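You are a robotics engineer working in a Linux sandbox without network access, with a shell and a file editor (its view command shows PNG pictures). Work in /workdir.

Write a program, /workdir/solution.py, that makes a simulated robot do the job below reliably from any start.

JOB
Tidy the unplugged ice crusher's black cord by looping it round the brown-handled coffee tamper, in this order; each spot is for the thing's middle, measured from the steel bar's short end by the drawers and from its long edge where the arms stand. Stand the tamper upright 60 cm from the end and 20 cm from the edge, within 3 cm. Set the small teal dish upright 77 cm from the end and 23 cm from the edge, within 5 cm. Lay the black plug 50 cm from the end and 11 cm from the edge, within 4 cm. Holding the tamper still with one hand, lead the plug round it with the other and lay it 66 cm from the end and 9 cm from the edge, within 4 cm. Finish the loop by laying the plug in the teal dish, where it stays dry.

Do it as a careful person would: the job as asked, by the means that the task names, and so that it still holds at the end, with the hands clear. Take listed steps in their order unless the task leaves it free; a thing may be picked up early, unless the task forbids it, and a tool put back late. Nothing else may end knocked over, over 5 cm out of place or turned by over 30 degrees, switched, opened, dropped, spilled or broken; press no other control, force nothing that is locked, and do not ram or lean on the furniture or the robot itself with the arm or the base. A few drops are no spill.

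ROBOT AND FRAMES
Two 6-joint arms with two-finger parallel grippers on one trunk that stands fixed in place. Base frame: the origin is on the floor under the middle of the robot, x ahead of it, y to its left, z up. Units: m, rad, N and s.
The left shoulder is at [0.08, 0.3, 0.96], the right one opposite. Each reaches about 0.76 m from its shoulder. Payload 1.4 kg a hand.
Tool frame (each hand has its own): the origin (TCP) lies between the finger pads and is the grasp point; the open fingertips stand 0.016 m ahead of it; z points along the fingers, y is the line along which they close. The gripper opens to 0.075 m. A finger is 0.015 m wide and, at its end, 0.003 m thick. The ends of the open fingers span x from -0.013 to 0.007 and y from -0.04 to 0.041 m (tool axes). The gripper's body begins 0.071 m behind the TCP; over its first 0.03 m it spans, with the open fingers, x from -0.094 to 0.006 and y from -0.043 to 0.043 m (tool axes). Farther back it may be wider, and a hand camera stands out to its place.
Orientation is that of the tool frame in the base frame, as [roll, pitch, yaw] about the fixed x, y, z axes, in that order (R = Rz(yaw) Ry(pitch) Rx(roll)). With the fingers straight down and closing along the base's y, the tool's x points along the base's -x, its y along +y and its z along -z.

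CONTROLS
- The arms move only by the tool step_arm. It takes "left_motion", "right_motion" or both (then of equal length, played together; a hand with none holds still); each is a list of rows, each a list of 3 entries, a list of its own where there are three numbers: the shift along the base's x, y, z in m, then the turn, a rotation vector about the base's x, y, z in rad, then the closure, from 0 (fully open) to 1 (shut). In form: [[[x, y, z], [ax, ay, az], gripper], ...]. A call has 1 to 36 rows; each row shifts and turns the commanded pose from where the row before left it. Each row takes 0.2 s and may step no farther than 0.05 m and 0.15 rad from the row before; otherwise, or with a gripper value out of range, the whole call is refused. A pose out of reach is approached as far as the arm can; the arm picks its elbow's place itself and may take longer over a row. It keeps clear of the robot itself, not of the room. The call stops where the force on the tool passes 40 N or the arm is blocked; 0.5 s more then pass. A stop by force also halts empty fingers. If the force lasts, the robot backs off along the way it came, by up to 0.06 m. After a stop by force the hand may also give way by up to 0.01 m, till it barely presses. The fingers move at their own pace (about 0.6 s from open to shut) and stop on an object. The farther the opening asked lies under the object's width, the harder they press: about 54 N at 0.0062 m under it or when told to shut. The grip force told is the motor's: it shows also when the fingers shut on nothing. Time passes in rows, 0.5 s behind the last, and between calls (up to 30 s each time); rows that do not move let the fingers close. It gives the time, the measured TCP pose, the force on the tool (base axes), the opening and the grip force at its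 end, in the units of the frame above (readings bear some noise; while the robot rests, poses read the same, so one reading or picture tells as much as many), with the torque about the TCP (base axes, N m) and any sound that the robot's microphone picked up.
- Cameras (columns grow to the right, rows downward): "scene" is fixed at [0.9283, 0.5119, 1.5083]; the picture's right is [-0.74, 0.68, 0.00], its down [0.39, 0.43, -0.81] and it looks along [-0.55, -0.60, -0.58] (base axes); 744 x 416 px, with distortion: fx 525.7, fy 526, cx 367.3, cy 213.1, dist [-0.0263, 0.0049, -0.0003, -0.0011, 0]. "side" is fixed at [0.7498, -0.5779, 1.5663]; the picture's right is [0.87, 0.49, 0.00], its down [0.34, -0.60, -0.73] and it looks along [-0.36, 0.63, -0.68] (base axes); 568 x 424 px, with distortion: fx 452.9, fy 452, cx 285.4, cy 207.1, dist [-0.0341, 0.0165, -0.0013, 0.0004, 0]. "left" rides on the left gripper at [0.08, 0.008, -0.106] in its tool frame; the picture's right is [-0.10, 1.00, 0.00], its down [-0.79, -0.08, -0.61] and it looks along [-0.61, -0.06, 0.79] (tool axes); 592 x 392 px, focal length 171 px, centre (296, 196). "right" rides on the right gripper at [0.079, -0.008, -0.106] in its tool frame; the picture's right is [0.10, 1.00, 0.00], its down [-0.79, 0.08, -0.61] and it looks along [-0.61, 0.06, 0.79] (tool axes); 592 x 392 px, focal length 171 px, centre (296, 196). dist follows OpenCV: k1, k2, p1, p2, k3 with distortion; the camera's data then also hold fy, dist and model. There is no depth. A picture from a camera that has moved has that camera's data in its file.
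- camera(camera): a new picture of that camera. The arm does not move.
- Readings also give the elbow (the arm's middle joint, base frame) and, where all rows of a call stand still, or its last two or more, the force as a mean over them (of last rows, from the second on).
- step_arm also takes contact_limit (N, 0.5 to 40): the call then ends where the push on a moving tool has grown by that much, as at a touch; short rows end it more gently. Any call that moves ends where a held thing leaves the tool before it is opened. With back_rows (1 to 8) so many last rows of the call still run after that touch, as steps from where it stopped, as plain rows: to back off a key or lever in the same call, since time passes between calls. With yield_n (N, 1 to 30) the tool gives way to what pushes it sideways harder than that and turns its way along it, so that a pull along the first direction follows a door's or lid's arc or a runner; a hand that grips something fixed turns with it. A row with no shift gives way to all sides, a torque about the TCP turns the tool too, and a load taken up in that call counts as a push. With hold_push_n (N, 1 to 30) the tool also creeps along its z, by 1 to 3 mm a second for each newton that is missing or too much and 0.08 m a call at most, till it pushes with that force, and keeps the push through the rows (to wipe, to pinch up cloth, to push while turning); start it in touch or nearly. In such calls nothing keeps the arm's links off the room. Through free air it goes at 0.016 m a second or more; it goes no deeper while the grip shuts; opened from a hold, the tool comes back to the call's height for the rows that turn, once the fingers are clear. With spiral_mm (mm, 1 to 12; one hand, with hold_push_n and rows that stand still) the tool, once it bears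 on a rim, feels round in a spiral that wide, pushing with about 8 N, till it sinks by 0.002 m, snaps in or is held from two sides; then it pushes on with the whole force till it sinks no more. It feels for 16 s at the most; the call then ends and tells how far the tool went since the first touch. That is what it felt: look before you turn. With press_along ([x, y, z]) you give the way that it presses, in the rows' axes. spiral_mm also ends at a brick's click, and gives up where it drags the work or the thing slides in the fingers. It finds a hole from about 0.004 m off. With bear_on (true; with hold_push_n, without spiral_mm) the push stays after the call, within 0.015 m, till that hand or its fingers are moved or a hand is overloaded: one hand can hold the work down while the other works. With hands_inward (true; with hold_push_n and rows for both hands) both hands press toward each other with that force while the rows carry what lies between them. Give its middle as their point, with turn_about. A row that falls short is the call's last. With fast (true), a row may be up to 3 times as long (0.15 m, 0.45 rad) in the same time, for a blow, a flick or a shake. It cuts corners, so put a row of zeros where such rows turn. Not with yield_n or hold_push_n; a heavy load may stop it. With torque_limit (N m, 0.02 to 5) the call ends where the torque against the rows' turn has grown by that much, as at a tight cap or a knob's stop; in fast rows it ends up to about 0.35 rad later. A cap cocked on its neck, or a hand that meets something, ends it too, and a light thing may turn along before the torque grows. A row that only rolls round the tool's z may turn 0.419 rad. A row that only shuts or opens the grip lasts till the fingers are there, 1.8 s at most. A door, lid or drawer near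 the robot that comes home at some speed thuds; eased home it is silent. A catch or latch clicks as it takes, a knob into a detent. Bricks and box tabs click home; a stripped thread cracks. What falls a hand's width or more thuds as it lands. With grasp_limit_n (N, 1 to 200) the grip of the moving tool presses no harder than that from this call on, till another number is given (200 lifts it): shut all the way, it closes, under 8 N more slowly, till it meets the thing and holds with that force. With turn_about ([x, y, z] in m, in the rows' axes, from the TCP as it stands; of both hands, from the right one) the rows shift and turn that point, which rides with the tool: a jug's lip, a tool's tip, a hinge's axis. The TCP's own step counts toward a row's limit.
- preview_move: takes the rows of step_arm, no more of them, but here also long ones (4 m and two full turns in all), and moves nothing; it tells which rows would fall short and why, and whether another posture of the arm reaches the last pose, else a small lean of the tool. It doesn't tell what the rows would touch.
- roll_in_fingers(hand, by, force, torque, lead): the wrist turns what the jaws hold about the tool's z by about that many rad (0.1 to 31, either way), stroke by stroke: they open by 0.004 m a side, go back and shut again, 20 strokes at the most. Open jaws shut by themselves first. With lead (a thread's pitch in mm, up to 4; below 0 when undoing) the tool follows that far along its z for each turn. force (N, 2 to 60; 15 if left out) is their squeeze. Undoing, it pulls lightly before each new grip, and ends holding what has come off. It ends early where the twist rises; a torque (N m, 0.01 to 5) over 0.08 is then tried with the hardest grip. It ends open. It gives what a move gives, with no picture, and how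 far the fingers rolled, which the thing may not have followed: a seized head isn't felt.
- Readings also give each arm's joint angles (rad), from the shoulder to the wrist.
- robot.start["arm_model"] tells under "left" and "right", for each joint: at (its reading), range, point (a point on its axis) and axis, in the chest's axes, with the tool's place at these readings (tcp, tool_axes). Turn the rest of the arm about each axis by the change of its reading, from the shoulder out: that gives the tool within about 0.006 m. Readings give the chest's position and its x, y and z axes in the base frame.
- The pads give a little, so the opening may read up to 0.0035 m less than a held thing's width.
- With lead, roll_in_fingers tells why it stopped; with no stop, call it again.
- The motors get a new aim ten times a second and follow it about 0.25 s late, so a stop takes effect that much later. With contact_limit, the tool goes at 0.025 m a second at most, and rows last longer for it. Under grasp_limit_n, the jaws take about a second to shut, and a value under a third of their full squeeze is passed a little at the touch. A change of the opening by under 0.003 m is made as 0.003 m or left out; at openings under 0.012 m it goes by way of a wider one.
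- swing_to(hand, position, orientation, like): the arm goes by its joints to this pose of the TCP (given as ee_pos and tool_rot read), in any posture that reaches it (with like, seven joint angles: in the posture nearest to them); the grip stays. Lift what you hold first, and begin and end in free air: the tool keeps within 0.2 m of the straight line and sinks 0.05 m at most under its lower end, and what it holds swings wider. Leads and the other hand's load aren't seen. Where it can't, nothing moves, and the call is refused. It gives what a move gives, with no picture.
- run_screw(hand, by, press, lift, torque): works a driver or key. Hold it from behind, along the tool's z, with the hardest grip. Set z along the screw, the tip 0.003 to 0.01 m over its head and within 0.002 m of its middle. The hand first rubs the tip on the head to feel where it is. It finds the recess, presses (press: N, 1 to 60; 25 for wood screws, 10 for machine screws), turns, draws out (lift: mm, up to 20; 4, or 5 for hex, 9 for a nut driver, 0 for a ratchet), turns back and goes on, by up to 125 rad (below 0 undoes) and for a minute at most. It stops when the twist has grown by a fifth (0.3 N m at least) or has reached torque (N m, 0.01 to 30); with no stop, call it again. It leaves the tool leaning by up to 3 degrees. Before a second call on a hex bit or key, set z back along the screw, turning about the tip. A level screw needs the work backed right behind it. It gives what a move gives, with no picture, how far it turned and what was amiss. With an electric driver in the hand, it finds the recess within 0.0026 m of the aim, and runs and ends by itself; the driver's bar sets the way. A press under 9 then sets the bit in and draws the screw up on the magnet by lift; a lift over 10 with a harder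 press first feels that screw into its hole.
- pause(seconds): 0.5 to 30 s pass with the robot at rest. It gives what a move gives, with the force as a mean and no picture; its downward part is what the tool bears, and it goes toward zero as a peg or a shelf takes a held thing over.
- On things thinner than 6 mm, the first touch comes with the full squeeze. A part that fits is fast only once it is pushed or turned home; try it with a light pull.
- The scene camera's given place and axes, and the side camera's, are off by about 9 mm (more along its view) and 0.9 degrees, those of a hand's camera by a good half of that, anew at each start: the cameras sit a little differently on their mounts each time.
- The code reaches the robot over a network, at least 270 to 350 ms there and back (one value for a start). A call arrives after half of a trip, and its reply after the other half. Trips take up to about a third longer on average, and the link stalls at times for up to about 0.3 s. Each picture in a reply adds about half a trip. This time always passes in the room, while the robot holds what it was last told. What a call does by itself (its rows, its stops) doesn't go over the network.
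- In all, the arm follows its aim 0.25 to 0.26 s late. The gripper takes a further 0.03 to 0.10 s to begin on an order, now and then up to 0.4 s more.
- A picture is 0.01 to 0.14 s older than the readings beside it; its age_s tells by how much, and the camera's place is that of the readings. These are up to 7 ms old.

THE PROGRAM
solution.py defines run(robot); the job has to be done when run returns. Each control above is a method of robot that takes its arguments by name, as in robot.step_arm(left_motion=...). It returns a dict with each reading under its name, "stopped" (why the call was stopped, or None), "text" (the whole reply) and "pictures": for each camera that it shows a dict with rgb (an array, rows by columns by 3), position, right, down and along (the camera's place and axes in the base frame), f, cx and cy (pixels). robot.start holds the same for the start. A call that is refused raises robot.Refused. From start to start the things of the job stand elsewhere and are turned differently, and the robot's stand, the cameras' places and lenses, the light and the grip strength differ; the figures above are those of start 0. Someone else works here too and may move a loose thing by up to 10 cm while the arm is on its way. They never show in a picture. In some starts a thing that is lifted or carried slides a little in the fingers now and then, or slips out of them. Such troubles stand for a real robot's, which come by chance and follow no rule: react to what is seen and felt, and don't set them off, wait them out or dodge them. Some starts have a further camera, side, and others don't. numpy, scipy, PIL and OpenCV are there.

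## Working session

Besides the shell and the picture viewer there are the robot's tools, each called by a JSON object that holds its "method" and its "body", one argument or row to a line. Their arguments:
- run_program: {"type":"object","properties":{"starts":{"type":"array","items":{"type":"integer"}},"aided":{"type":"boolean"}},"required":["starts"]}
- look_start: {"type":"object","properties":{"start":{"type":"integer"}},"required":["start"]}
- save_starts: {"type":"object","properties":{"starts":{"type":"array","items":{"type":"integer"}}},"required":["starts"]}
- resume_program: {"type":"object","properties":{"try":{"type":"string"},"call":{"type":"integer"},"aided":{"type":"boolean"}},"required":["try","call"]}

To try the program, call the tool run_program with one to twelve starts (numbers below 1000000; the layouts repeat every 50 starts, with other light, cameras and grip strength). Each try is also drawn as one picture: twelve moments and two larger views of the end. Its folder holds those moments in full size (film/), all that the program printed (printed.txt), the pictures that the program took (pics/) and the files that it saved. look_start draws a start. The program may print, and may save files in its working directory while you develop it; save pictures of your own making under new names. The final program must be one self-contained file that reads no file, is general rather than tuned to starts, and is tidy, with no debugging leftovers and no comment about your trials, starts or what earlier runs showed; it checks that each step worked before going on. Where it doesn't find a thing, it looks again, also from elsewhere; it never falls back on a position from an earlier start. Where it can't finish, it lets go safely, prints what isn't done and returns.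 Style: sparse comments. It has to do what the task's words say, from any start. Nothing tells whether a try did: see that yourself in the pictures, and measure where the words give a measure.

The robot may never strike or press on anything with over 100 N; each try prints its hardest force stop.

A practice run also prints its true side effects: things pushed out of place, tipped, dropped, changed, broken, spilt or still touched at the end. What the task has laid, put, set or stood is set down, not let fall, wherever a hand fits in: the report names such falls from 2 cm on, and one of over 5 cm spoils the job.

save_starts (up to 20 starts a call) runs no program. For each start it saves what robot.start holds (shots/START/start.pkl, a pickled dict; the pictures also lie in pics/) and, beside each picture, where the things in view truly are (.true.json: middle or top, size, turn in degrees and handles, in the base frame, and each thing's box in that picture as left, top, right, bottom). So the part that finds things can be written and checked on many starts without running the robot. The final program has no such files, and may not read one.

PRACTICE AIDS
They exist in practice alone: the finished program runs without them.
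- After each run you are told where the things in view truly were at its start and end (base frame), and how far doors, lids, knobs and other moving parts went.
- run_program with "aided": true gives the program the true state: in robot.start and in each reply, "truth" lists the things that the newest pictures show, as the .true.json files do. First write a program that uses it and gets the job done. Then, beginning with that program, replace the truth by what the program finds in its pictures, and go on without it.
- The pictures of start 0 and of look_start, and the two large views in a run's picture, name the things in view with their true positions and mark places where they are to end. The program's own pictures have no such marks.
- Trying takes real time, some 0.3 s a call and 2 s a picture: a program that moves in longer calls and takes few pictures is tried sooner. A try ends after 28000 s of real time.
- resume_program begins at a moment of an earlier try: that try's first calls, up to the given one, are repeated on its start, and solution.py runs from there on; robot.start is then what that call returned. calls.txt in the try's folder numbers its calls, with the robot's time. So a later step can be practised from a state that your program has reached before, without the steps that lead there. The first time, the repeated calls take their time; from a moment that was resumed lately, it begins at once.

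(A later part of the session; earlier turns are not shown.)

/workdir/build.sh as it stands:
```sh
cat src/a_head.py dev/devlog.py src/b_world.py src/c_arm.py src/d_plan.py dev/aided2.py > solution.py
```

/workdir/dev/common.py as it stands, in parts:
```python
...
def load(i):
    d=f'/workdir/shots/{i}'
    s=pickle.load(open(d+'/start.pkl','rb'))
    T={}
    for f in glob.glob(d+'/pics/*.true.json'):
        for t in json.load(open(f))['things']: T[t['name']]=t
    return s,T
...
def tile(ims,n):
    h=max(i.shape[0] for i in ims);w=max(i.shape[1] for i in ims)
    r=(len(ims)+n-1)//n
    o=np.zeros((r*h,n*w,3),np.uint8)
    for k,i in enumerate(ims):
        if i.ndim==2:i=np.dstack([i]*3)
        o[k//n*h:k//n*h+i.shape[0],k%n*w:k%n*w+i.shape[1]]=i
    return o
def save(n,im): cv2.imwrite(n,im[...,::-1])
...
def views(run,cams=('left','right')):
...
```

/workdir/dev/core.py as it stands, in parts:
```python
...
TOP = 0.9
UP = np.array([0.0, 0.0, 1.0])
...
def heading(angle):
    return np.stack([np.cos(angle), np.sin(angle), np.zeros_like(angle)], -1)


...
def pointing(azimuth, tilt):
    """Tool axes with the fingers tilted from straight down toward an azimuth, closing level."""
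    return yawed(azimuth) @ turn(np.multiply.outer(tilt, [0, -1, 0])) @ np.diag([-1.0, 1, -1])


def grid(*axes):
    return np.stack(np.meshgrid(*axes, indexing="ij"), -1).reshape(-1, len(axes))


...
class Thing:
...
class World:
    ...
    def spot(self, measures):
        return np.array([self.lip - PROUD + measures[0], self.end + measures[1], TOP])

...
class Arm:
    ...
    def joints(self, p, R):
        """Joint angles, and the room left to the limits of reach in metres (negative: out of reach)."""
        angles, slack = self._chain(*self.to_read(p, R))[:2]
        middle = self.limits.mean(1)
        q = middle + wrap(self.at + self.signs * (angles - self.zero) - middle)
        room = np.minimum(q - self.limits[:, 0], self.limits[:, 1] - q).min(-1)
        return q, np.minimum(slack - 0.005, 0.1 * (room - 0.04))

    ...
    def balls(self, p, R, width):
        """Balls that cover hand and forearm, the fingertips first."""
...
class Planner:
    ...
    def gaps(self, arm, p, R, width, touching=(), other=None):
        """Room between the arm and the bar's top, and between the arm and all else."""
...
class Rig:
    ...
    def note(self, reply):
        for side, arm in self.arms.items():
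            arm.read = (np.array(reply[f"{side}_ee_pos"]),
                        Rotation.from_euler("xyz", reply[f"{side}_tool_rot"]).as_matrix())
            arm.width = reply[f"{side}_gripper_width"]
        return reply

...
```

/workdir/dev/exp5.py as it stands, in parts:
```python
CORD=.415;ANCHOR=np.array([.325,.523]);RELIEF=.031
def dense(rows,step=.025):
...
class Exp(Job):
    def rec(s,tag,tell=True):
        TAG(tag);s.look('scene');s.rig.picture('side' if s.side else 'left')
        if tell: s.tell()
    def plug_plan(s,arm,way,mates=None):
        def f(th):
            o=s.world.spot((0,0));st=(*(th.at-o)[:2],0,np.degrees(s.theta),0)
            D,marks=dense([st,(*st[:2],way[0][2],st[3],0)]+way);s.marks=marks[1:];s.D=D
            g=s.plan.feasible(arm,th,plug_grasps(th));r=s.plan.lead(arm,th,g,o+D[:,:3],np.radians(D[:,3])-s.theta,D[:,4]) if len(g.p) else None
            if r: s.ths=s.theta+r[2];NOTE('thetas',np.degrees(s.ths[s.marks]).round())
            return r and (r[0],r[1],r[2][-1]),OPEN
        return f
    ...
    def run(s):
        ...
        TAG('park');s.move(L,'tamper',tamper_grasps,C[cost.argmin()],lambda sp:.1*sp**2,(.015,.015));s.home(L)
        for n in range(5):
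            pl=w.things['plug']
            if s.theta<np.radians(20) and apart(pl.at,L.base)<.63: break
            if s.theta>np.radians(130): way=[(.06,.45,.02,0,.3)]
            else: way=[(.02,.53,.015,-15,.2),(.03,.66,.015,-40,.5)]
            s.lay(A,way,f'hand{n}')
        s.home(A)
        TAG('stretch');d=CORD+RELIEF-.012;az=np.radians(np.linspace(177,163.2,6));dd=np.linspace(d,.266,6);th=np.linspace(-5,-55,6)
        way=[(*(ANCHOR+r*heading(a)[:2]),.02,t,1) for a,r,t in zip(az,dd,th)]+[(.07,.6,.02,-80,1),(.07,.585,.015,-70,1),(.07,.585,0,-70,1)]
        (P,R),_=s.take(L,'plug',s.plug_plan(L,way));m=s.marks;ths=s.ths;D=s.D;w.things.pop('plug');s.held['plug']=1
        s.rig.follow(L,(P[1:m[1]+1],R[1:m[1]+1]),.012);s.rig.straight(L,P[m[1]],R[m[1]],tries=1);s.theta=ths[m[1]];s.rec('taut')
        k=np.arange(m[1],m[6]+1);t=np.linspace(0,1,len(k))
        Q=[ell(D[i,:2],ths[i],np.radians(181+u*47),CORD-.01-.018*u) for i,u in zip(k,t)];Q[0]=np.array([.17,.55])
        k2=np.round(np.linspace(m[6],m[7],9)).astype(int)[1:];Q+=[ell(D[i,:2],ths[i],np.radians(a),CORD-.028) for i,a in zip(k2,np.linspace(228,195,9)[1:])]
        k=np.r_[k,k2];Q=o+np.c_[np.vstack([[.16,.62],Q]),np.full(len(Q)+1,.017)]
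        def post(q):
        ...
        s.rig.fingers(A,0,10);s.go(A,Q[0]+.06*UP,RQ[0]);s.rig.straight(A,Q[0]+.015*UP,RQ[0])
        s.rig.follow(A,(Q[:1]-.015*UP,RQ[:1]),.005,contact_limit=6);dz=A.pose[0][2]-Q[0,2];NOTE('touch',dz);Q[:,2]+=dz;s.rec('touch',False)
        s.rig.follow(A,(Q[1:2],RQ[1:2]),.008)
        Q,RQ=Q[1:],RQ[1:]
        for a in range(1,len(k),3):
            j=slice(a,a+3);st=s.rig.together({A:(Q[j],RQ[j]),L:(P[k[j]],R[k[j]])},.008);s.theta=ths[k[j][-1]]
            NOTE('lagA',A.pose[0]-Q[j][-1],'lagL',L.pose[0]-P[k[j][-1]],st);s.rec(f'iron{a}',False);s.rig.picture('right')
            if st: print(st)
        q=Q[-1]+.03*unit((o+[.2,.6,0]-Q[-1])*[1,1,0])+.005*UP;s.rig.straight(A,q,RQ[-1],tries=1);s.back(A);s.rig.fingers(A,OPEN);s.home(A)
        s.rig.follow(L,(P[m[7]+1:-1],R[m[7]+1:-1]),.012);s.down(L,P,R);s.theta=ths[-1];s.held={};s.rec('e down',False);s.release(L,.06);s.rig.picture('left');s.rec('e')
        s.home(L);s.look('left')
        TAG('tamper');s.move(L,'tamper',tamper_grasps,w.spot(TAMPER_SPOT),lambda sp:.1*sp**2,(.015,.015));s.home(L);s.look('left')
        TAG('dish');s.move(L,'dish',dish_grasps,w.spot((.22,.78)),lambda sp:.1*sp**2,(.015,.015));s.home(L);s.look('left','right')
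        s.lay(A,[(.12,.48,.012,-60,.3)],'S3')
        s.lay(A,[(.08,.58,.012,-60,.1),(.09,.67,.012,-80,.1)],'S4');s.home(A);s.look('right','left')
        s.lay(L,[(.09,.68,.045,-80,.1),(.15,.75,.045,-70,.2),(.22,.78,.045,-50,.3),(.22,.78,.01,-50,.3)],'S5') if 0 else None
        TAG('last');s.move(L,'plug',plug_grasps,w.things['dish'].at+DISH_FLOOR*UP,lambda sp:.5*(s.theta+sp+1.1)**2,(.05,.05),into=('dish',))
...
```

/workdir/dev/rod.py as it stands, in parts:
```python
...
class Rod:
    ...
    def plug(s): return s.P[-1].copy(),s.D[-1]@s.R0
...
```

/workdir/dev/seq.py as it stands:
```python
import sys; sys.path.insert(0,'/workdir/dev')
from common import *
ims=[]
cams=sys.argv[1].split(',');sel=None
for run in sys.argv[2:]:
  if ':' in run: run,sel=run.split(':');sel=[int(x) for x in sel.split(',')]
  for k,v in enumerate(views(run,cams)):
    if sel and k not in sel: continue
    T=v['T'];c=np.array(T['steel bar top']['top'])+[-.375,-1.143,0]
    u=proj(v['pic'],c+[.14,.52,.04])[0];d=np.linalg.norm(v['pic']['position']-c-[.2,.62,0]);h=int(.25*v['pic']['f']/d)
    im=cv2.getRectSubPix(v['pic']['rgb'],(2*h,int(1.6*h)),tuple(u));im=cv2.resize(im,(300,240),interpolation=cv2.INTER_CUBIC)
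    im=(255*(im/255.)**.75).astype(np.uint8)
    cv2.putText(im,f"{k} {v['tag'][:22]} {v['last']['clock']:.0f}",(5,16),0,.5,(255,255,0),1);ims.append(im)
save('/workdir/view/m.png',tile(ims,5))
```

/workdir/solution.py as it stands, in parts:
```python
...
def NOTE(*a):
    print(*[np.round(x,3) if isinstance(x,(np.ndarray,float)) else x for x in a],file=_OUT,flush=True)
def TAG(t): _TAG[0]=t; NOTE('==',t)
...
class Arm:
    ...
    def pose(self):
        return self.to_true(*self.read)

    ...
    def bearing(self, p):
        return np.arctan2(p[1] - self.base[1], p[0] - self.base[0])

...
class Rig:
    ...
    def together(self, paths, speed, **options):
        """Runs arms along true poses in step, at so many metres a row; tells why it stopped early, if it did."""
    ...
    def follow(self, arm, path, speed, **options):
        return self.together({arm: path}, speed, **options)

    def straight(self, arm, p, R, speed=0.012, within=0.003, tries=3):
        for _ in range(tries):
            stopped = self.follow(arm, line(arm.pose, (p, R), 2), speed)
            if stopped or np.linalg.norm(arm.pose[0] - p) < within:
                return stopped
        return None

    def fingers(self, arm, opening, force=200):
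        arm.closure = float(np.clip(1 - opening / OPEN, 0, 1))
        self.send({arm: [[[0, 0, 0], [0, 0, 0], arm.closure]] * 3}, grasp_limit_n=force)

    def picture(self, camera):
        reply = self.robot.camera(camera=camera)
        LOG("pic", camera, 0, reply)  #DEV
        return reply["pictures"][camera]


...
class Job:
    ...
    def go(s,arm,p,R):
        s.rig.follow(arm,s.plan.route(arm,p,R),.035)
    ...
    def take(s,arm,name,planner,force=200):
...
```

View /workdir/view/m.png

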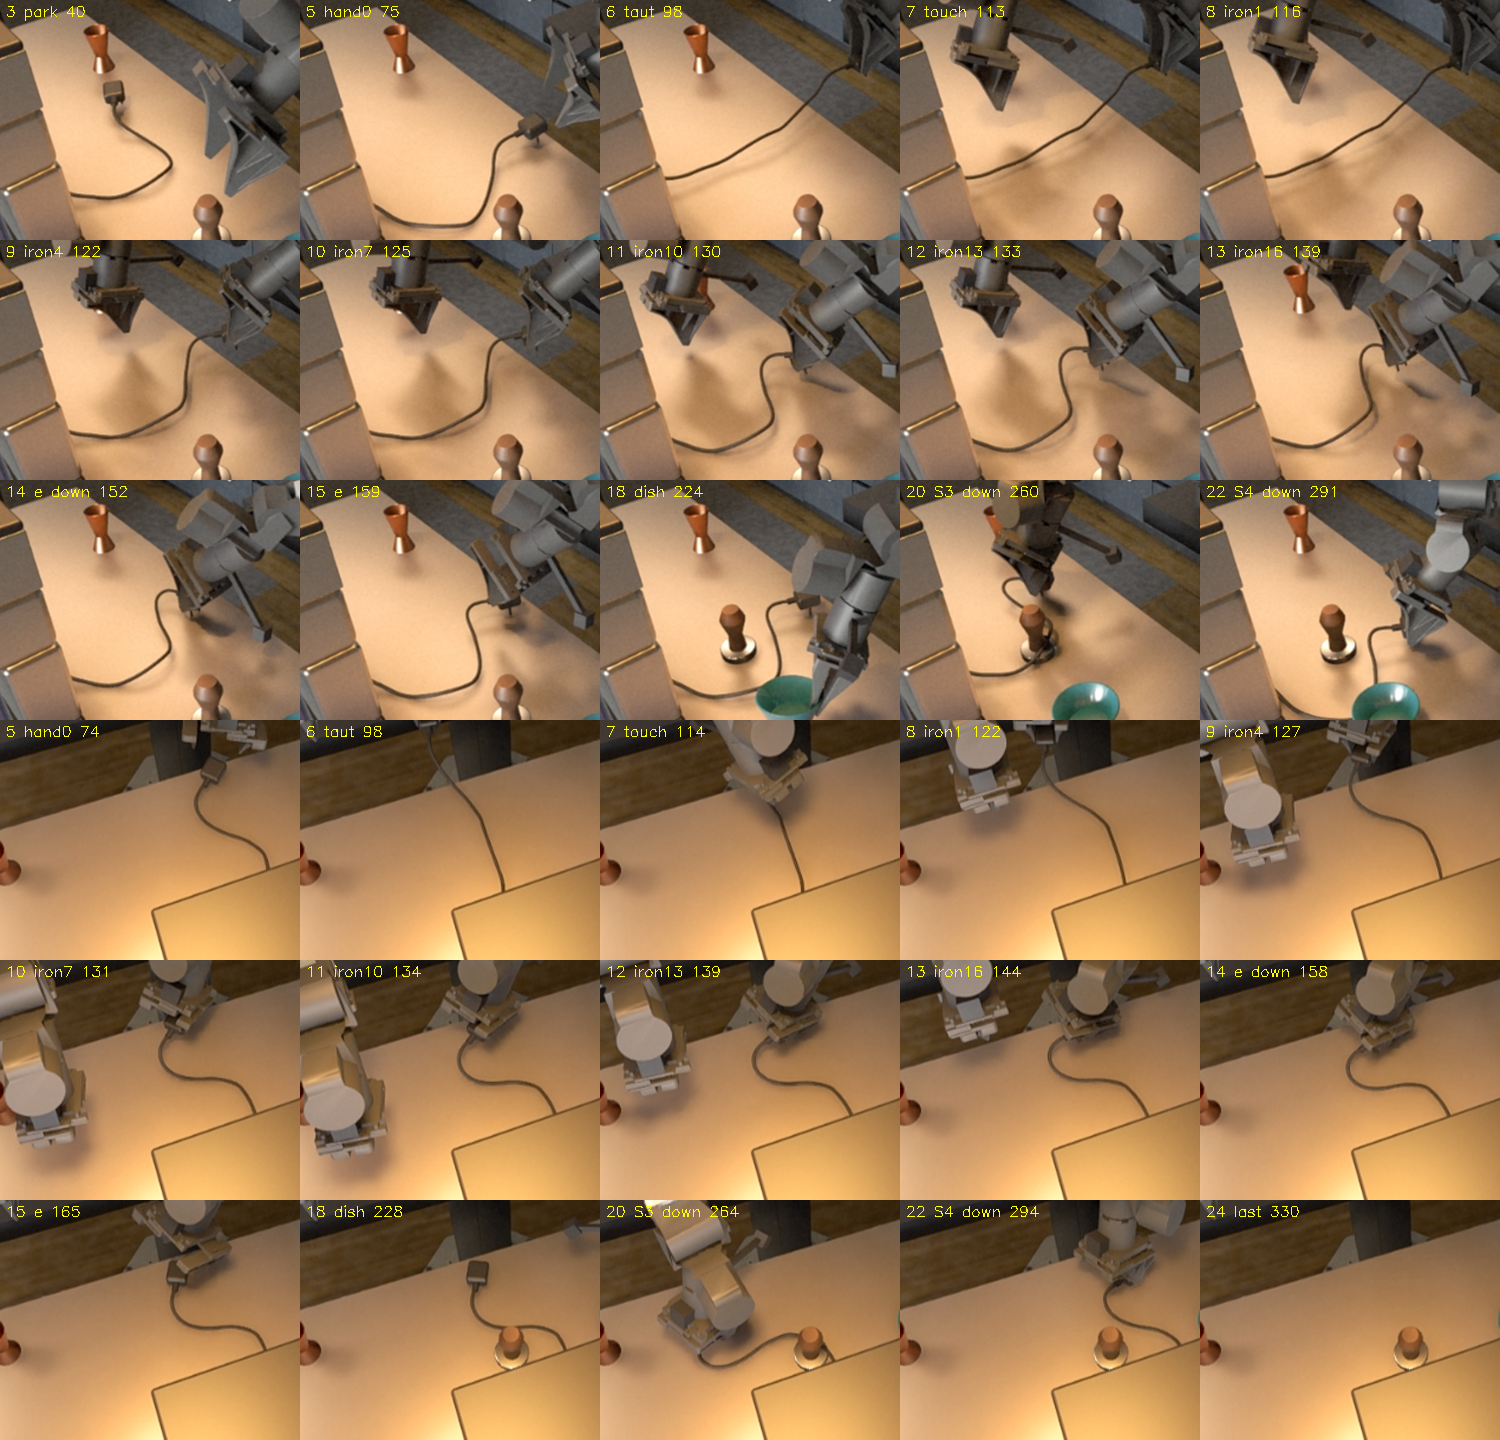

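```bash
cd /workdir; for r in 0 13; do awk '/== taut/,/== iron1$/' runs/017_start$r/notes.txt | grep -v '^ \[' | cut -c1-520; done; grep -h 'out of reach' runs/017_start0/notes.txt | grep -o 'right hand out.*' | uniq | cut -c1-420 | sed -n 3,6p
```

```text
== taut
post [[0.16  0.62  0.017]
 24. 24.]
  step right 3 t 104.4 [0.3251, -0.3437, 1.0955] F [0.5, 0.6, -0.3] w 0.0 0.1 
  step right 22 t 109.1 [0.651, -0.225, 1.0058] F [-7.3, -0.7, -0.7] w 0.0 0.1  right hand out of reach, approached as far as the arm can: row 18 (row 18: the arm would meet the other arm; short by 0.023 m and 0.087 rad)
  step right 15 t 110.1 [0.6424, -0.2212, 0.9695] F [12.7, 0.6, 1.5] w 0.0 0.0  right hand out of reach, approached as far as the arm can: row 1 (row 1: the arm would meet the other arm; short by 0.006 m and 0.017 rad)
  step right 13 t 111.2 [0.6442, -0.222, 0.9672] F [11.9, 1.9, 1.4] w 0.0 0.1  right hand out of reach, approached as far as the arm can: row 1 (row 1: the arm would meet the other arm; short by 0.013 m and 0.052 rad)
  step right 13 t 112.2 [0.6442, -0.2221, 0.9675] F [12.3, 0.5, 1.0] w 0.0 0.0  right hand out of reach, approached as far as the arm can: row 1 (row 1: the arm would meet the other arm; short by 0.012 m and 0.052 rad)
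  step right 34 t 113.2 [0.6442, -0.2221, 0.9677] F [11.9, -0.1, 0.8] w 0.0 0.1  right hand out of reach, approached as far as the arm can: row 1 (row 1: the arm would meet the other arm; short by 0.005 m and 0.017 rad)
touch 0.051
== touch
  step right 11 t 115.3 [0.6443, -0.2224, 0.9683] F [12.2, -1.1, 0.1] w 0.0 0.1  right hand out of reach, approached as far as the arm can: row 1 (row 1: the arm would meet the other arm; short by 0.008 m and 0.052 rad)
  step right 30 t 116.3 [0.6457, -0.2243, 0.9807] F [-5.0, -1.8, -3.7] w 0.0 0.0  right hand out of reach, approached as far as the arm can: row 1 (row 1: the arm would meet the other arm; short by 0.007 m and 0.017 rad) the right forearm leant on something, up to 8 N
  step left 30 t 116.3 [0.3442, -0.1483, 0.9525] F [0.6, -2.5, 0.4] w 0.035 54.3  right hand out of reach, approached as far as the arm can: row 1 (row 1: the arm would meet the other arm; short by 0.007 m and 0.017 rad) the right forearm leant on something, up to 8 N
lagA [0.108 0.011 0.013] lagL [-0.055 -0.026  0.   ] None
== iron1
== taut
post [[0.16  0.62  0.017]
 24. 24.]
  step right 3 t 106.0 [0.3271, -0.3472, 1.0961] F [-0.9, 0.6, -2.2] w 0.0 10.7 
  step right 12 t 109.1 [0.4715, -0.1278, 1.0197] F [-6.2, -2.3, -3.4] w 0.0 10.2  right hand out of reach, approached as far as the arm can: row 10 (row 10: the arm would meet the other arm; short by 0.016 m and 0.017 rad)
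  step right 10 t 110.2 [0.4715, -0.1277, 1.0198] F [-4.2, -2.0, -2.7] w 0.0 11.6  right hand out of reach, approached as far as the arm can: row 1 (row 1: the arm would meet the other arm; short by 0.012 m and 0.017 rad)
  step right 10 t 111.5 [0.4716, -0.1277, 1.0198] F [-4.1, -1.7, -2.1] w 0.0 11.0  right hand out of reach, approached as far as the arm can: row 1 (row 1: the arm would meet the other arm; short by 0.01 m and 0.017 rad)
  step right 10 t 112.6 [0.4716, -0.1277, 1.0198] F [-5.3, -1.3, -2.5] w 0.0 11.6  right hand out of reach, approached as far as the arm can: row 1 (row 1: the arm would meet the other arm; short by 0.011 m and 0.017 rad)
  step right 28 t 113.8 [0.4717, -0.1276, 1.0199] F [-3.8, -1.7, -2.7] w 0.0 10.7  right hand out of reach, approached as far as the arm can: row 1 (row 1: the arm would meet the other arm; short by 0.005 m and 0.0 rad)
touch 0.103
== touch
  step right 7 t 116.2 [0.4718, -0.1276, 1.0199] F [-5.0, -2.1, -2.0] w 0.0 10.9  right hand out of reach, approached as far as the arm can: row 1 (row 1: the arm would meet the other arm; short by 0.008 m and 0.035 rad)
  step right 23 t 121.7 [0.4418, -0.2323, 1.0191] F [-7.8, -0.8, -5.3] w 0.0 11.2 
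  step left 23 t 121.7 [0.2914, -0.124, 0.9413] F [1.1, -3.9, -1.0] w 0.036 56.5 
lagA [ 0.001  0.002 -0.001] lagL [-0.007 -0.001 -0.009] None
== iron1
right hand out of reach, approached as far as the arm can: row 1 (row 1: the arm would meet the other arm; short by 0.013 m and 0.052 rad)
right hand out of reach, approached as far as the arm can: row 1 (row 1: the arm would meet the other arm; short by 0.012 m and 0.052 rad)
right hand out of reach, approached as far as the arm can: row 1 (row 1: the arm would meet the other arm; short by 0.005 m and 0.017 rad)
right hand out of reach, approached as far as the arm can: row 1 (row 1: the arm would meet the other arm; short by 0.008 m and 0.052 rad)
```

```bash
cd /workdir; cat src/*.py | grep -v '#DEV' > dev/core.py; cat > dev/k2.py <<'E'
import sys; sys.path.insert(0,'/workdir/dev')
from common import *; from core import *
np.set_printoptions(precision=3,suppress=True,linewidth=160)
for run,i in(('017_start0',0),('017_start13',13)):
    v=[v for v in views(run,('scene',)) if v['tag']=='touch'][0];r=v['last'];st,T=load(i)
    class R: start=st
    rig=Rig(R);rig.note(r);L,A=rig.arms['left'],rig.arms['right']
    a,ra=A.balls(*A.pose,0);b,rb=L.balls(*L.pose,.036);D=np.linalg.norm(a[:,None]-b,axis=-1)-ra[:,None]-rb
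    o=np.array(T['steel bar top']['top'])+[-.375,-1.143,0]
    k=np.unravel_index(D.argmin(),D.shape);print(D.min(),k,len(a),a[k[0]]-o,b[k[1]]-o);print(a[-6:]-o);print(b[-12:]-o)
    print(np.array(r['left_elbow'])-o,np.array(r['right_elbow'])-o,r['left_joint angles'],r['right_joint angles'])
print(A.links,A.wrist,A.limits)
E
python dev/k2.py; python - <<'E'
import sys; sys.path.insert(0,'/workdir/dev')
from common import *
ims=[]
for run in('017_start0','017_start13'):
    for v in views(run,('scene','side')):
        if v['tag']=='touch': ims.append(v['pic']['rgb'])
save('/workdir/view/m.png',tile(ims,2))
E
```

```text
0.009639926791602513 (np.int64(27), np.int64(22)) 28 [-0.152  0.411  0.2  ] [-0.193  0.505  0.223]
[[ 0.181  0.436  0.262]
 [ 0.085  0.429  0.284]
 [ 0.026  0.425  0.263]
 [-0.033  0.42   0.242]
 [-0.092  0.416  0.221]
 [-0.152  0.411  0.2  ]]
[[-0.181  0.552  0.164]
 [-0.214  0.556  0.189]
 [-0.213  0.554  0.114]
 [-0.232  0.556  0.09 ]
 [-0.253  0.547  0.054]
 [-0.251  0.567  0.054]
 [-0.193  0.505  0.223]
 [-0.229  0.592  0.252]
 [-0.253  0.65   0.256]
 [-0.277  0.708  0.26 ]
 [-0.301  0.766  0.264]
 [-0.325  0.824  0.268]]
[-0.325  0.824  0.268] [-0.151  0.411  0.199] [1.178, 0.665, 0.0, 1.21, 0.714, 2.342, 0.867] [0.075, 1.016, 0.0, 0.452, 1.047, 1.47, 0.408]
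-0.004812472310169971 (np.int64(26), np.int64(22)) 28 [-0.121  0.463  0.315] [-0.138  0.503  0.235]
[[ 0.136  0.567  0.318]
 [ 0.051  0.533  0.353]
 [-0.006  0.51   0.34 ]
 [-0.063  0.487  0.327]
 [-0.121  0.463  0.315]
 [-0.178  0.44   0.302]]
[[-0.136  0.556  0.18 ]
 [-0.157  0.561  0.215]
 [-0.183  0.561  0.144]
 [-0.208  0.564  0.129]
 [-0.241  0.558  0.102]
 [-0.238  0.577  0.101]
 [-0.138  0.503  0.235]
 [-0.164  0.583  0.285]
 [-0.183  0.643  0.282]
 [-0.202  0.703  0.278]
 [-0.221  0.763  0.275]
 [-0.241  0.823  0.272]]
[-0.241  0.823  0.271] [-0.178  0.44   0.302] [1.26, 0.642, 0.0, 1.114, 1.066, 2.042, 1.047] [0.384, 0.415, 0.0, 1.192, 1.051, 1.51, -0.098]
[0.264 0.252 0.074] [-0.044 -0.    -0.166] [[-2.583  3.019]
 [-1.536  2.059]
 [ 0.035  3.054]
 [-1.536  1.536]
 [ 0.035  3.107]
 [-2.059  2.059]]
```

View /workdir/view/m.png

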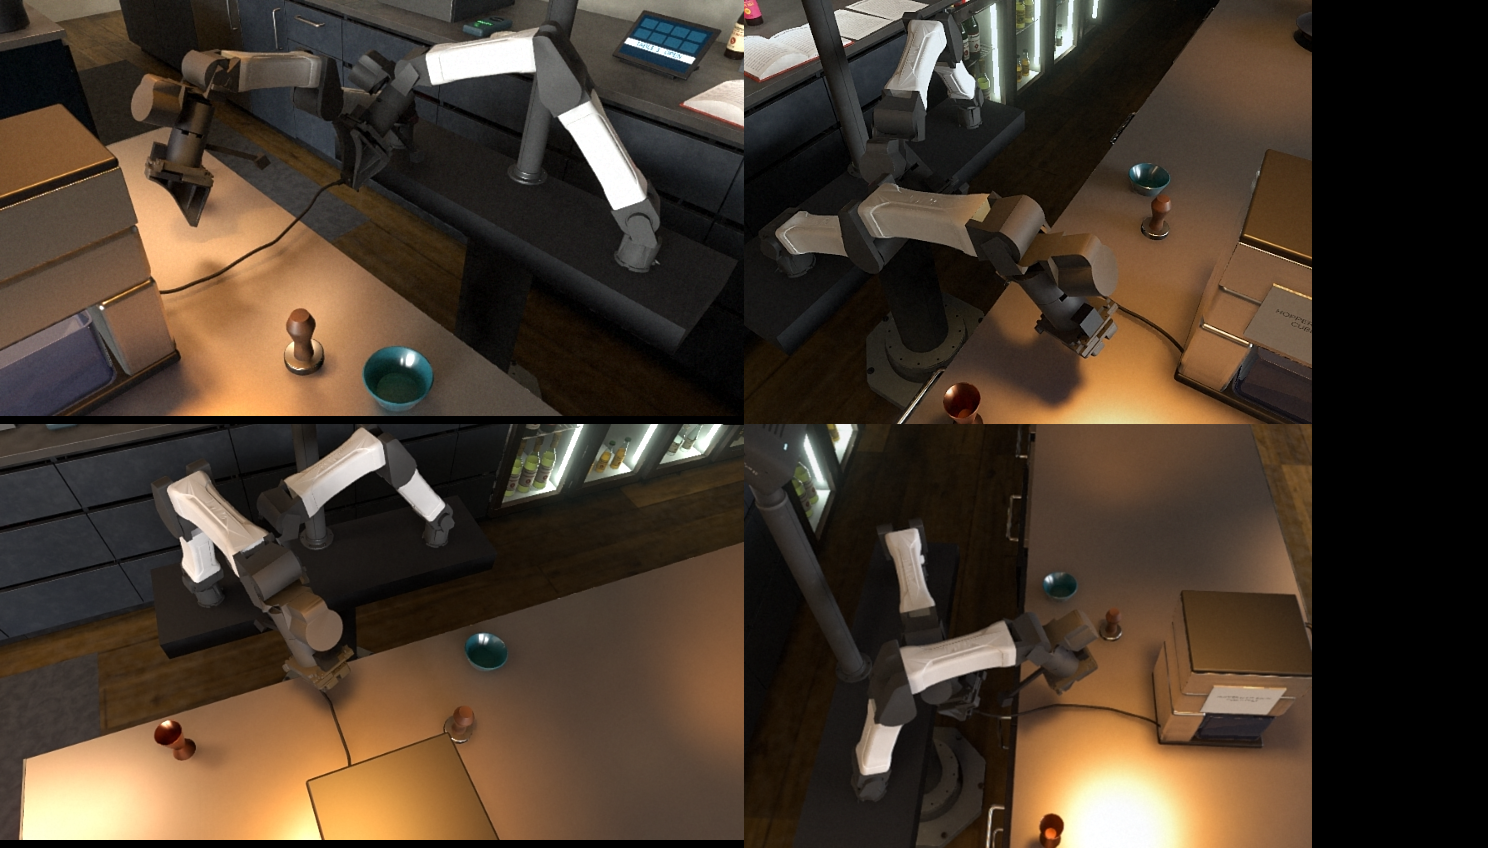

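```bash
cd /workdir; cat > dev/k3.py <<'E'
import sys; sys.path.insert(0,'/workdir/dev')
from common import *; from core import *
np.set_printoptions(precision=3,suppress=True,linewidth=190)
AN=np.array([.325,.523,0]);LAY=[0,3,4,5,7,13,24,1,49]
def setup(i):
    st,T=load(i)
    class R: start=st
    rig=Rig(R);c=T['steel bar top']['top'];w=World(c[0]-.36,c[1]-1.143,np.array([c[0]-.055,c[1]-.55,TOP]));o=w.spot((0,0))
    w.things['jigger']=Thing('jigger',w.spot((.095,.293)));rig.arms['left'].width=.036;rig.arms['right'].width=0
    return rig.arms['left'],rig.arms['right'],Planner(w,rig.arms),o
S=[setup(i) for i in LAY]
def best(s,plug,th,post,tiltL=45):
    L,A,pl,o=s;pL=o+plug+.05*UP;RL=pointing(np.radians(th),np.radians(tiltL));r=L.joints(pL,RL)[1]
    if r<0: return -1+r,0,0
    az,t=np.radians(grid(np.arange(-30,61,10),np.arange(16,56,3))).T;R=pointing(az,t);p=np.tile(o+post+.02*UP,(len(R),1))
    ok=A.joints(p,R)[1]>.003
    if not ok.any(): return -2,0,0
    f,g=pl.gaps(A,p,R,0,other=(pL,RL));g=np.where(ok&(f>-.002),g,-1);k=(np.minimum(g,.06)-.01*t).argmax();return g[k],np.degrees(az[k]),np.degrees(t[k])
if __name__=='__main__':
  for al in(177,170,163,156):
    for th in(-30,-50,-70):
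        end=AN+.395*heading(np.radians(al));plug=end-.031*heading(np.radians(th))
        for d in(.12,.18):
            post=AN+d*heading(np.radians(al))+.055*heading(np.radians(al-90))
            print(al,th,d,plug[:2],post[:2],' '.join(f"{b[0]*1000:4.0f}/{b[1]:.0f},{b[2]:.0f}" for b in(best(s,plug,th,post) for s in S)))
E
OMP_NUM_THREADS=1 python dev/k3.py
```

```text
177 -30 0.12 [-0.096  0.559] [0.208 0.584]   15/40,49   55/60,49   -3/60,40   24/60,49    8/50,22   34/60,49   62/60,49   23/60,49   50/60,49
177 -30 0.18 [-0.096  0.559] [0.148 0.587]   14/60,49   43/60,49   -4/60,49   19/60,49    7/60,49   29/60,49   53/60,49   20/60,37   41/60,49
177 -50 0.12 [-0.089  0.567] [0.208 0.584]   31/40,49   61/40,43   30/60,49   57/60,49   34/60,49   60/60,46   60/40,34   45/60,49   62/50,40
177 -50 0.18 [-0.089  0.567] [0.148 0.587]   45/60,49   60/60,43   26/60,49   48/60,49   31/60,49   53/60,49   62/60,34   38/60,49   60/60,46
177 -70 0.12 [-0.08   0.573] [0.208 0.584]   43/40,49   64/40,40   46/60,49   61/50,46   49/60,49   63/50,43   64/30,34   55/60,49   62/40,37
177 -70 0.18 [-0.08   0.573] [0.148 0.587]   57/60,49   60/60,37   40/60,49   59/60,49   43/60,49   60/60,46   63/60,34   47/60,49   60/60,40
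170 -30 0.12 [-0.091  0.607] [0.216 0.598]   47/40,49   64/30,40   38/60,43   61/50,46   43/60,49   61/40,43   61/0,34   55/60,49   60/10,37
170 -30 0.18 [-0.091  0.607] [0.157 0.608]   52/60,49   63/60,34   31/60,49   55/60,49   39/60,49   61/60,46   62/50,22   48/60,49   59/60,25
170 -50 0.12 [-0.084  0.615] [0.216 0.598]   60/40,49   69/20,40   63/50,46   61/30,37   61/40,46   60/10,34   61/0,34   62/30,37   60/-10,34
170 -50 0.18 [-0.084  0.615] [0.157 0.608]   61/50,40   65/30,31   63/60,49   62/60,31   61/60,43   60/50,25   67/0,22   62/60,34   64/-30,16
170 -70 0.12 [-0.075  0.621] [0.216 0.598]   67/30,49   69/20,40   61/30,40   64/20,37   62/30,37   60/-10,34   61/0,34   60/10,34   60/-10,34
170 -70 0.18 [-0.075  0.621] [0.157 0.608]   61/40,37   61/20,31   60/60,37   61/50,28   62/60,34   61/40,19   60/10,22   60/50,25   64/-30,16
163 -30 0.12 [-0.08   0.654] [0.226 0.611] -1000/-30,16   64/20,43   62/40,46   60/10,40   62/30,43   60/-10,40   60/-10,40   60/0,40   60/-10,40
163 -30 0.18 [-0.08   0.654] [0.169 0.628]   63/40,40   71/20,34   60/60,43   63/40,31   62/60,37   64/10,19   79/10,25   60/50,22   62/-30,19
163 -50 0.12 [-0.073  0.662] [0.226 0.611] -1000/-30,16   64/20,43   62/0,40   60/10,40   60/-10,40   60/-10,40   60/-10,40   60/-10,40   60/-10,40
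163 -50 0.18 [-0.073  0.662] [0.169 0.628]   62/20,40   82/20,34   62/30,28   63/0,31   61/10,19   64/10,19   86/10,25   61/-20,19   62/-30,19
163 -70 0.12 [-0.063  0.668] [0.226 0.611] -1000/-30,16   64/20,43   60/-10,40   60/10,40   60/-10,40   60/-10,40   60/-10,40   60/-10,40   60/-10,40
163 -70 0.18 [-0.063  0.668] [0.169 0.628]   62/10,40   84/20,34   63/20,25   69/10,31   61/-10,19   64/10,19   74/10,25   61/-20,19   62/-30,19
156 -30 0.12 [-0.063  0.699] [0.238 0.622] -1000/-30,16   64/10,49   61/0,46   61/0,46   61/0,46   61/0,46   61/0,46   61/0,46   61/0,46
156 -30 0.18 [-0.063  0.699] [0.183 0.646]   71/20,43   83/10,40   64/20,31   76/10,34   61/-10,25   70/0,25   88/10,31   63/-30,25   61/-10,22
156 -50 0.12 [-0.056  0.707] [0.238 0.622] -1000/-30,16   64/10,49   61/0,46   61/0,46   61/0,46   61/0,46   61/0,46   61/0,46   61/0,46
156 -50 0.18 [-0.056  0.707] [0.183 0.646]   84/20,43   87/10,40   75/0,31   86/10,34   62/-30,25   70/0,25   88/10,31   63/-30,25   61/-10,22
156 -70 0.12 [-0.046  0.713] [0.238 0.622] -1000/-30,16   64/10,49   61/0,46   61/0,46   61/0,46   61/0,46   61/0,46   61/0,46   61/0,46
156 -70 0.18 [-0.046  0.713] [0.183 0.646]   93/20,43   78/10,40   69/0,31   82/10,34   61/-30,25   70/0,25   85/10,31   61/-30,25   61/-10,22
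```

```bash
cd /workdir; python - <<'E'
s=open('dev/exp5.py').read()
a=s.index("        TAG('stretch')");b=s.index("        q=Q[-1]+.03")
s=s[:a]+'''        TAG('stretch');e0=ANCHOR+(CORD-.018)*heading(np.radians(165))[:2];p0=e0-RELIEF*heading(np.radians(-45))[:2]
        way=[(*p0,.02,-45,1),(.07,.6,.02,-55,1),(.07,.6,.02,-80,1),(.07,.585,.015,-70,1),(.07,.585,0,-70,1)]
        (P,R),_=s.take(L,'plug',s.plug_plan(L,way));m=s.marks;ths=s.ths;D=s.D;w.things.pop('plug');s.held['plug']=1
        s.rig.follow(L,(P[1:m[1]+1],R[1:m[1]+1]),.012);s.rig.straight(L,P[m[1]],R[m[1]],tries=1);s.theta=ths[m[1]];s.rec('taut')
        k1=np.arange(m[1],m[2]+1);k2=np.round(np.linspace(m[2],m[3],7)).astype(int)[1:];k=np.r_[k1,k2]
        rho=np.r_[np.full(len(k1),.17),np.linspace(.17,.27,7)[1:]];Le=CORD-np.r_[np.linspace(.014,SLACK,len(k1)),np.full(6,SLACK)]
        E=D[k,:2]+RELIEF*heading(ths[k])[:,:2]-ANCHOR;d=np.linalg.norm(E,axis=1)
        az=np.arctan2(E[:,1],E[:,0])+np.arccos(np.clip((rho**2+d**2-(Le-rho)**2)/(2*rho*d),-1,1))
        Q=o+np.c_[np.vstack([[.17,.635],ANCHOR+rho[:,None]*heading(az)[:,:2]]),np.full(len(k)+1,.0165)];k=np.r_[k[0],k];best=(np.inf,)
        for off,tilt in np.radians(grid(np.arange(-30,31,10),np.arange(24,52,3))):
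            RQ=pointing(np.array([A.bearing(q) for q in Q])+off,np.full(len(Q),tilt));reach=A.joints(Q,RQ)[1].min()
            if reach<.005: continue
            g=min(s.plan.gaps(A,Q[i],RQ[i],0,other=(P[k[i]],R[k[i]]))[1] for i in range(len(Q)))
            c=tilt+.5*abs(off+.15)+40*max(.035-g,0)+30*max(.025-reach,0)
            if c<best[0]: best=(c,RQ,np.degrees([off,tilt]),g,reach)
        RQ=best[1];print('post',*[np.round(b,3) for b in best[2:]])
        s.rig.fingers(A,0,10);s.go(A,Q[0]+.07*UP,RQ[0]);s.rig.straight(A,Q[0]+.01*UP,RQ[0]);s.rig.straight(A,Q[0]-.003*UP,RQ[0],speed=.006,tries=1);s.rec('touch',False);s.rig.picture('right')
        for a in range(1,len(k),2):
            j=slice(a,a+2);st=s.rig.together({A:(Q[j]-.002*UP,RQ[j]),L:(P[k[j]],R[k[j]])},.008);s.theta=ths[k[j][-1]]
            NOTE('lagA',A.pose[0]-Q[j][-1],'lagL',L.pose[0]-P[k[j][-1]],st);s.rec(f'iron{a}',False);s.rig.picture('right')
            if st: print(st)
'''+s[b:].replace('m[7]','m[3]')
s=s.replace('CORD=.415;','SLACK=.028;CORD=.415;')
open('dev/exp5.py','w').write(s)
E
sh build.sh; cat dev/thtab.py dev/exp5.py >> solution.py; OMP_NUM_THREADS=1 python dev/mock.py 30 0 13 1 3 4 17 | grep -E 'post|calls|Err|TROU'
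```

```text
0 299s 233 calls cpu 2: start plug [139 425  21] th 64 tilt 7 tamper [ 59 652] dish [143 916]
post [-10.  45.] 0.045 0.027
13 293s 233 calls cpu 3: start plug [223 430  21] th 45 tilt 1 tamper [ 99 679] dish [104 919]
post [-10.  24.] 0.05 0.024
1 326s 255 calls cpu 3: start plug [166 388  20] th 216 tilt 19 tamper [112 851] dish [284 873]
post [10. 30.] 0.035 0.078
3 357s 276 calls cpu 2: start plug [211 463  19] th 324 tilt 30 tamper [117 747] dish [241 953]
post [-10.  39.] 0.041 0.023
4 370s 276 calls cpu 3: start plug [293 422  19] th 312 tilt 32 tamper [ 55 745] dish [ 61 976]
post [-10.  33.] 0.045 0.029
17 297s 233 calls cpu 2: start plug [206 436  21] th -101 tilt 8 tamper [129 679] dish [270 917]
post [10. 36.] 0.033 0.085
```

{"method": "run_program", "body": {
  "starts": [0,13],
  "aided": true
}}

```text
start 0: the program ran to its end; ended at 342 s after 255 calls; force stops 0; side effects: none; picture: runs/018_start0/film.png
truly, at the start (base frame, m): coffee tamper middle [0.514, -0.041, 0.944], turned 91.0 degrees; steel bar top top [0.83, 0.45, 0.9], turned -90.0 degrees; olive dish middle [0.598, 0.223, 0.918], turned -88.0 degrees; ice crusher plug middle [0.594, -0.268, 0.921], turned 154.0 degrees; copper jigger middle [0.55, -0.4, 0.943], turned 90.0 degrees; ice crusher cord middle [0.671, -0.119, 0.913]; spoon drawer middle [0.673, -0.4, 0.722], slid to 0.0 (shut 0.0, open 0.46); ice maker flap middle [0.441, 0.665, 0.671], turned to -0.0 degrees (shut 0.0, open 95.0); juice cupboard door middle [0.46, 0.139, 0.474], turned to 0.0 degrees (shut 0.0, open 105.0)
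truly, at the end (base frame, m): coffee tamper middle [0.661, -0.091, 0.944], turned 76.0 degrees; steel bar top top [0.83, 0.45, 0.9], turned -90.0 degrees; olive dish middle [0.679, 0.078, 0.918], turned -116.0 degrees; ice crusher plug middle [0.675, 0.081, 0.925], turned 4.0 degrees; copper jigger middle [0.55, -0.4, 0.943], turned 90.0 degrees
truly, parts that move: spoon drawer slides from 0 (shut) to 460 (open) mm: 0 at the start, 0 to 0 on the way, 0 at the end; ice maker flap turns from 0 (shut) to 95 (open) degrees: -0 at the start, -0 to -0 on the way, -0 at the end; juice cupboard door turns from 0 (shut) to 105 (open) degrees: 0 at the start, 0 to 0 on the way, 0 at the end; ice crusher hopper drawer slides from 0 (shut) to 170 (open) mm: 0 at the start, 0 to 0 on the way, 0 at the end
start plug [139 425  21] th 64 tilt 7 tamper [ 59 652] dish [143 916]
park plug [139 425  21] th 64 tilt 7 tamper [200 798] dish [143 916]
hand0 plug [ 34 648  21] th -5 tilt 6 tamper [200 798] dish [143 916]
taut plug [-72 652  39] th -45 tilt 7 tamper [200 798] dish [143 916]
post [-10.  45.] 0.045 0.027
stopped in row 13 (right hand): the arm was blocked; the commanded pose is now the measured one
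e plug [ 81 583  21] th -68 tilt 5 tamper [200 798] dish [143 916]
tamper plug [ 81 583  21] th -68 tilt 5 tamper [206 602] dish [143 916]
dish plug [ 81 583  21] th -68 tilt 5 tamper [206 602] dish [224 772]
S3 plug [107 484  21] th -51 tilt 3 tamper [206 602] dish [224 772]
S4 plug [ 91 664  21] th -72 tilt 5 tamper [206 602] dish [224 772]
last plug [220 774  25] th -86 tilt 6 tamper [206 602] dish [224 771]
end plug [220 774  25] th -86 tilt 6 tamper [206 602] dish [224 771]

start 13: the program ran to its end; ended at 355 s after 252 calls; force stops 0; side effects: none; picture: runs/018_start13/film.png
truly, at the start (base frame, m): coffee tamper middle [0.454, -0.014, 0.944], turned -166.0 degrees; steel bar top top [0.73, 0.45, 0.9], turned -90.0 degrees; olive dish middle [0.459, 0.226, 0.918], turned -86.0 degrees; ice crusher plug middle [0.578, -0.263, 0.921], turned 135.0 degrees; copper jigger middle [0.45, -0.4, 0.943], turned 90.0 degrees; spoon drawer middle [0.573, -0.4, 0.722], slid to 0.0 (shut 0.0, open 0.46); ice crusher cord middle [0.617, -0.126, 0.916]; ice maker flap middle [0.341, 0.665, 0.671], turned to -0.0 degrees (shut 0.0, open 95.0); juice cupboard door middle [0.36, 0.139, 0.474], turned to 0.0 degrees (shut 0.0, open 105.0)
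truly, at the end (base frame, m): coffee tamper middle [0.559, -0.095, 0.944], turned 178.0 degrees; steel bar top top [0.73, 0.45, 0.9], turned -90.0 degrees; olive dish middle [0.582, 0.092, 0.918], turned -80.0 degrees; ice crusher plug middle [0.582, 0.082, 0.925], turned -7.0 degrees; copper jigger middle [0.45, -0.4, 0.943], turned 90.0 degrees; ice crusher cord middle [0.57, -0.091, 0.939]; teaspoon middle [0.442, -0.275, 0.692], turned -78.0 degrees
truly, parts that move: spoon drawer slides from 0 (shut) to 460 (open) mm: 0 at the start, 0 to 0 on the way, 0 at the end; ice maker flap turns from 0 (shut) to 95 (open) degrees: -0 at the start, -0 to -0 on the way, -0 at the end; juice cupboard door turns from 0 (shut) to 105 (open) degrees: 0 at the start, 0 to 0 on the way, 0 at the end; ice crusher hopper drawer slides from 0 (shut) to 170 (open) mm: 0 at the start, 0 to 0 on the way, 0 at the end; napkin drawer slides from 0 (shut) to 460 (open) mm: 0 at the start, 0 to 0 on the way, 0 at the end
start plug [223 430  21] th 45 tilt 1 tamper [ 99 679] dish [104 919]
park plug [223 430  21] th 45 tilt 1 tamper [233 799] dish [104 919]
hand0 plug [ 42 661  21] th -47 tilt 5 tamper [233 799] dish [104 919]
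taut plug [-78 651  40] th -47 tilt 5 tamper [233 799] dish [104 919]
post [-10.  24.] 0.05 0.024
stopped in row 12 (right hand): the arm was blocked; the commanded pose is now the measured one
e plug [ 75 582  21] th -70 tilt 4 tamper [233 799] dish [104 919]
tamper plug [ 75 582  21] th -70 tilt 4 tamper [204 598] dish [104 919]
dish plug [ 75 582  21] th -70 tilt 4 tamper [204 598] dish [227 784]
S3 plug [102 501  21] th -66 tilt 10 tamper [204 598] dish [227 784]
S4 plug [ 90 668  21] th -85 tilt 3 tamper [204 598] dish [227 784]
last plug [227 775  25] th -97 tilt 13 tamper [204 598] dish [227 785]
end plug [227 775  25] th -97 tilt 13 tamper [204 598] dish [227 785]
```

```bash
cd /workdir; python dev/seq.py scene 018_start0:6,7,8,9,10,11,12,13,14,16,19,21,22,23,26 018_start13:6,7,8,9,10,11,12,13,14,16,19,21,22,23,26; for r in 0 13; do awk '/== taut/,/== e down/' runs/018_start$r/notes.txt | cut -c1-170 | grep -v 'step left' | sed -n 3,27p | grep -v '=='; done
```

```text
  step right 14 t 104.4 [0.626, -0.0559, 0.9952] F [-12.2, -5.6, -2.8] w 0.0 0.1 
  step right 6 t 106.4 [0.6283, -0.056, 0.9254] F [3.3, 1.1, 2.8] w 0.0 0.0 
  step right 1 t 107.5 [0.63, -0.056, 0.9293] F [4.5, 2.7, 2.3] w 0.0 0.3 
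  step right 1 t 108.7 [0.6296, -0.0569, 0.9301] F [13.2, 6.7, 3.2] w 0.0 0.8 
  step right 3 t 110.3 [0.6286, -0.0558, 0.9283] F [7.3, 3.2, 4.7] w 0.0 0.0 
  step right 18 t 116.2 [0.6179, -0.1522, 0.9262] F [4.5, 9.8, 6.0] w 0.0 0.1 
lagA [0.006 0.044 0.01 ] lagL [-0.01  -0.001  0.003] None
  step right 12 t 121.0 [0.6244, -0.2329, 0.9233] F [-7.3, 7.7, 7.4] w 0.0 0.1 
lagA [-0.001  0.008  0.007] lagL [-0.001 -0.001 -0.   ] None
  step right 7 t 124.7 [0.6373, -0.2679, 0.9221] F [-11.4, 8.8, 11.3] w 0.0 0.1 
lagA [-0.007  0.004  0.006] lagL [ 0.  0. -0.] None
  step right 7 t 128.5 [0.6638, -0.2954, 0.9213] F [-16.6, 8.2, 12.7] w 0.0 0.2 
lagA [-0.003  0.001  0.005] lagL [0.001 0.    0.001] None
  step right 7 t 132.3 [0.6566, -0.2955, 0.923] F [6.2, 9.1, 8.8] w 0.0 0.0 
lagA [ 0.042 -0.007  0.007] lagL [ 0.002 -0.     0.001] None
  step right 13 t 137.3 [0.6091, -0.2715, 0.9227] F [18.9, 8.0, 2.9] w 0.0 0.1 
lagA [ 0.044 -0.003  0.006] lagL [-0.002  0.003 -0.003] None
  step right 13 t 142.5 [0.5808, -0.229, 0.9461] F [-1.3, 0.7, 1.1] w 0.0 0.1 stopped in row 13 (right hand): the arm was blocked; the commanded pose is now the measured 
  step right 12 t 111.1 [0.5251, -0.059, 0.9897] F [-3.2, -2.3, 0.3] w 0.0 0.2 
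  step right 6 t 113.2 [0.5219, -0.0594, 0.9158] F [10.6, 5.5, 2.1] w 0.0 0.0 
  step right 1 t 114.2 [0.5257, -0.0578, 0.9239] F [-9.4, -5.4, -3.8] w 0.0 0.1 
  step right 2 t 115.7 [0.5252, -0.0574, 0.9153] F [6.2, 2.9, 0.4] w 0.0 0.1 
  step right 18 t 122.0 [0.5124, -0.1828, 0.9178] F [6.0, 3.3, 0.7] w 0.0 0.0 
lagA [0.    0.013 0.001] lagL [-0.006 -0.001  0.003] None
  step right 8 t 126.3 [0.5308, -0.2351, 0.9243] F [-4.7, 1.1, -0.2] w 0.0 0.1 
lagA [0.005 0.006 0.008] lagL [-0.002 -0.002  0.   ] None
  step right 7 t 130.4 [0.5521, -0.2661, 0.9177] F [-4.8, 3.2, -2.0] w 0.0 0.0 
lagA [0.008 0.006 0.001] lagL [-0.002 -0.    -0.   ] None
  step right 6 t 134.2 [0.5728, -0.2904, 0.9171] F [-7.0, 5.1, -1.3] w 0.0 0.0 
lagA [0.006 0.006 0.001] lagL [-0.002  0.    -0.001] None
  step right 8 t 138.5 [0.5431, -0.2863, 0.9196] F [11.5, 5.0, 1.2] w 0.0 0.1 
lagA [0.029 0.002 0.003] lagL [-0.001  0.003 -0.002] None
  step right 11 t 143.5 [0.5064, -0.2606, 0.9295] F [16.8, 5.3, 0.8] w 0.0 0.0 
lagA [0.041 0.009 0.013] lagL [0.    0.001 0.   ] None
  step right 12 t 149.0 [0.4937, -0.2272, 0.9401] F [-0.2, 0.1, 1.8] w 0.0 0.1 stopped in row 12 (right hand): the arm was blocked; the commanded pose is now the measured
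lagA [0.075 0.012 0.024] lagL [-0.003  0.003 -0.003] stopped in row 12 (right hand): the arm was blocked; the commanded pose is now the measured one
```

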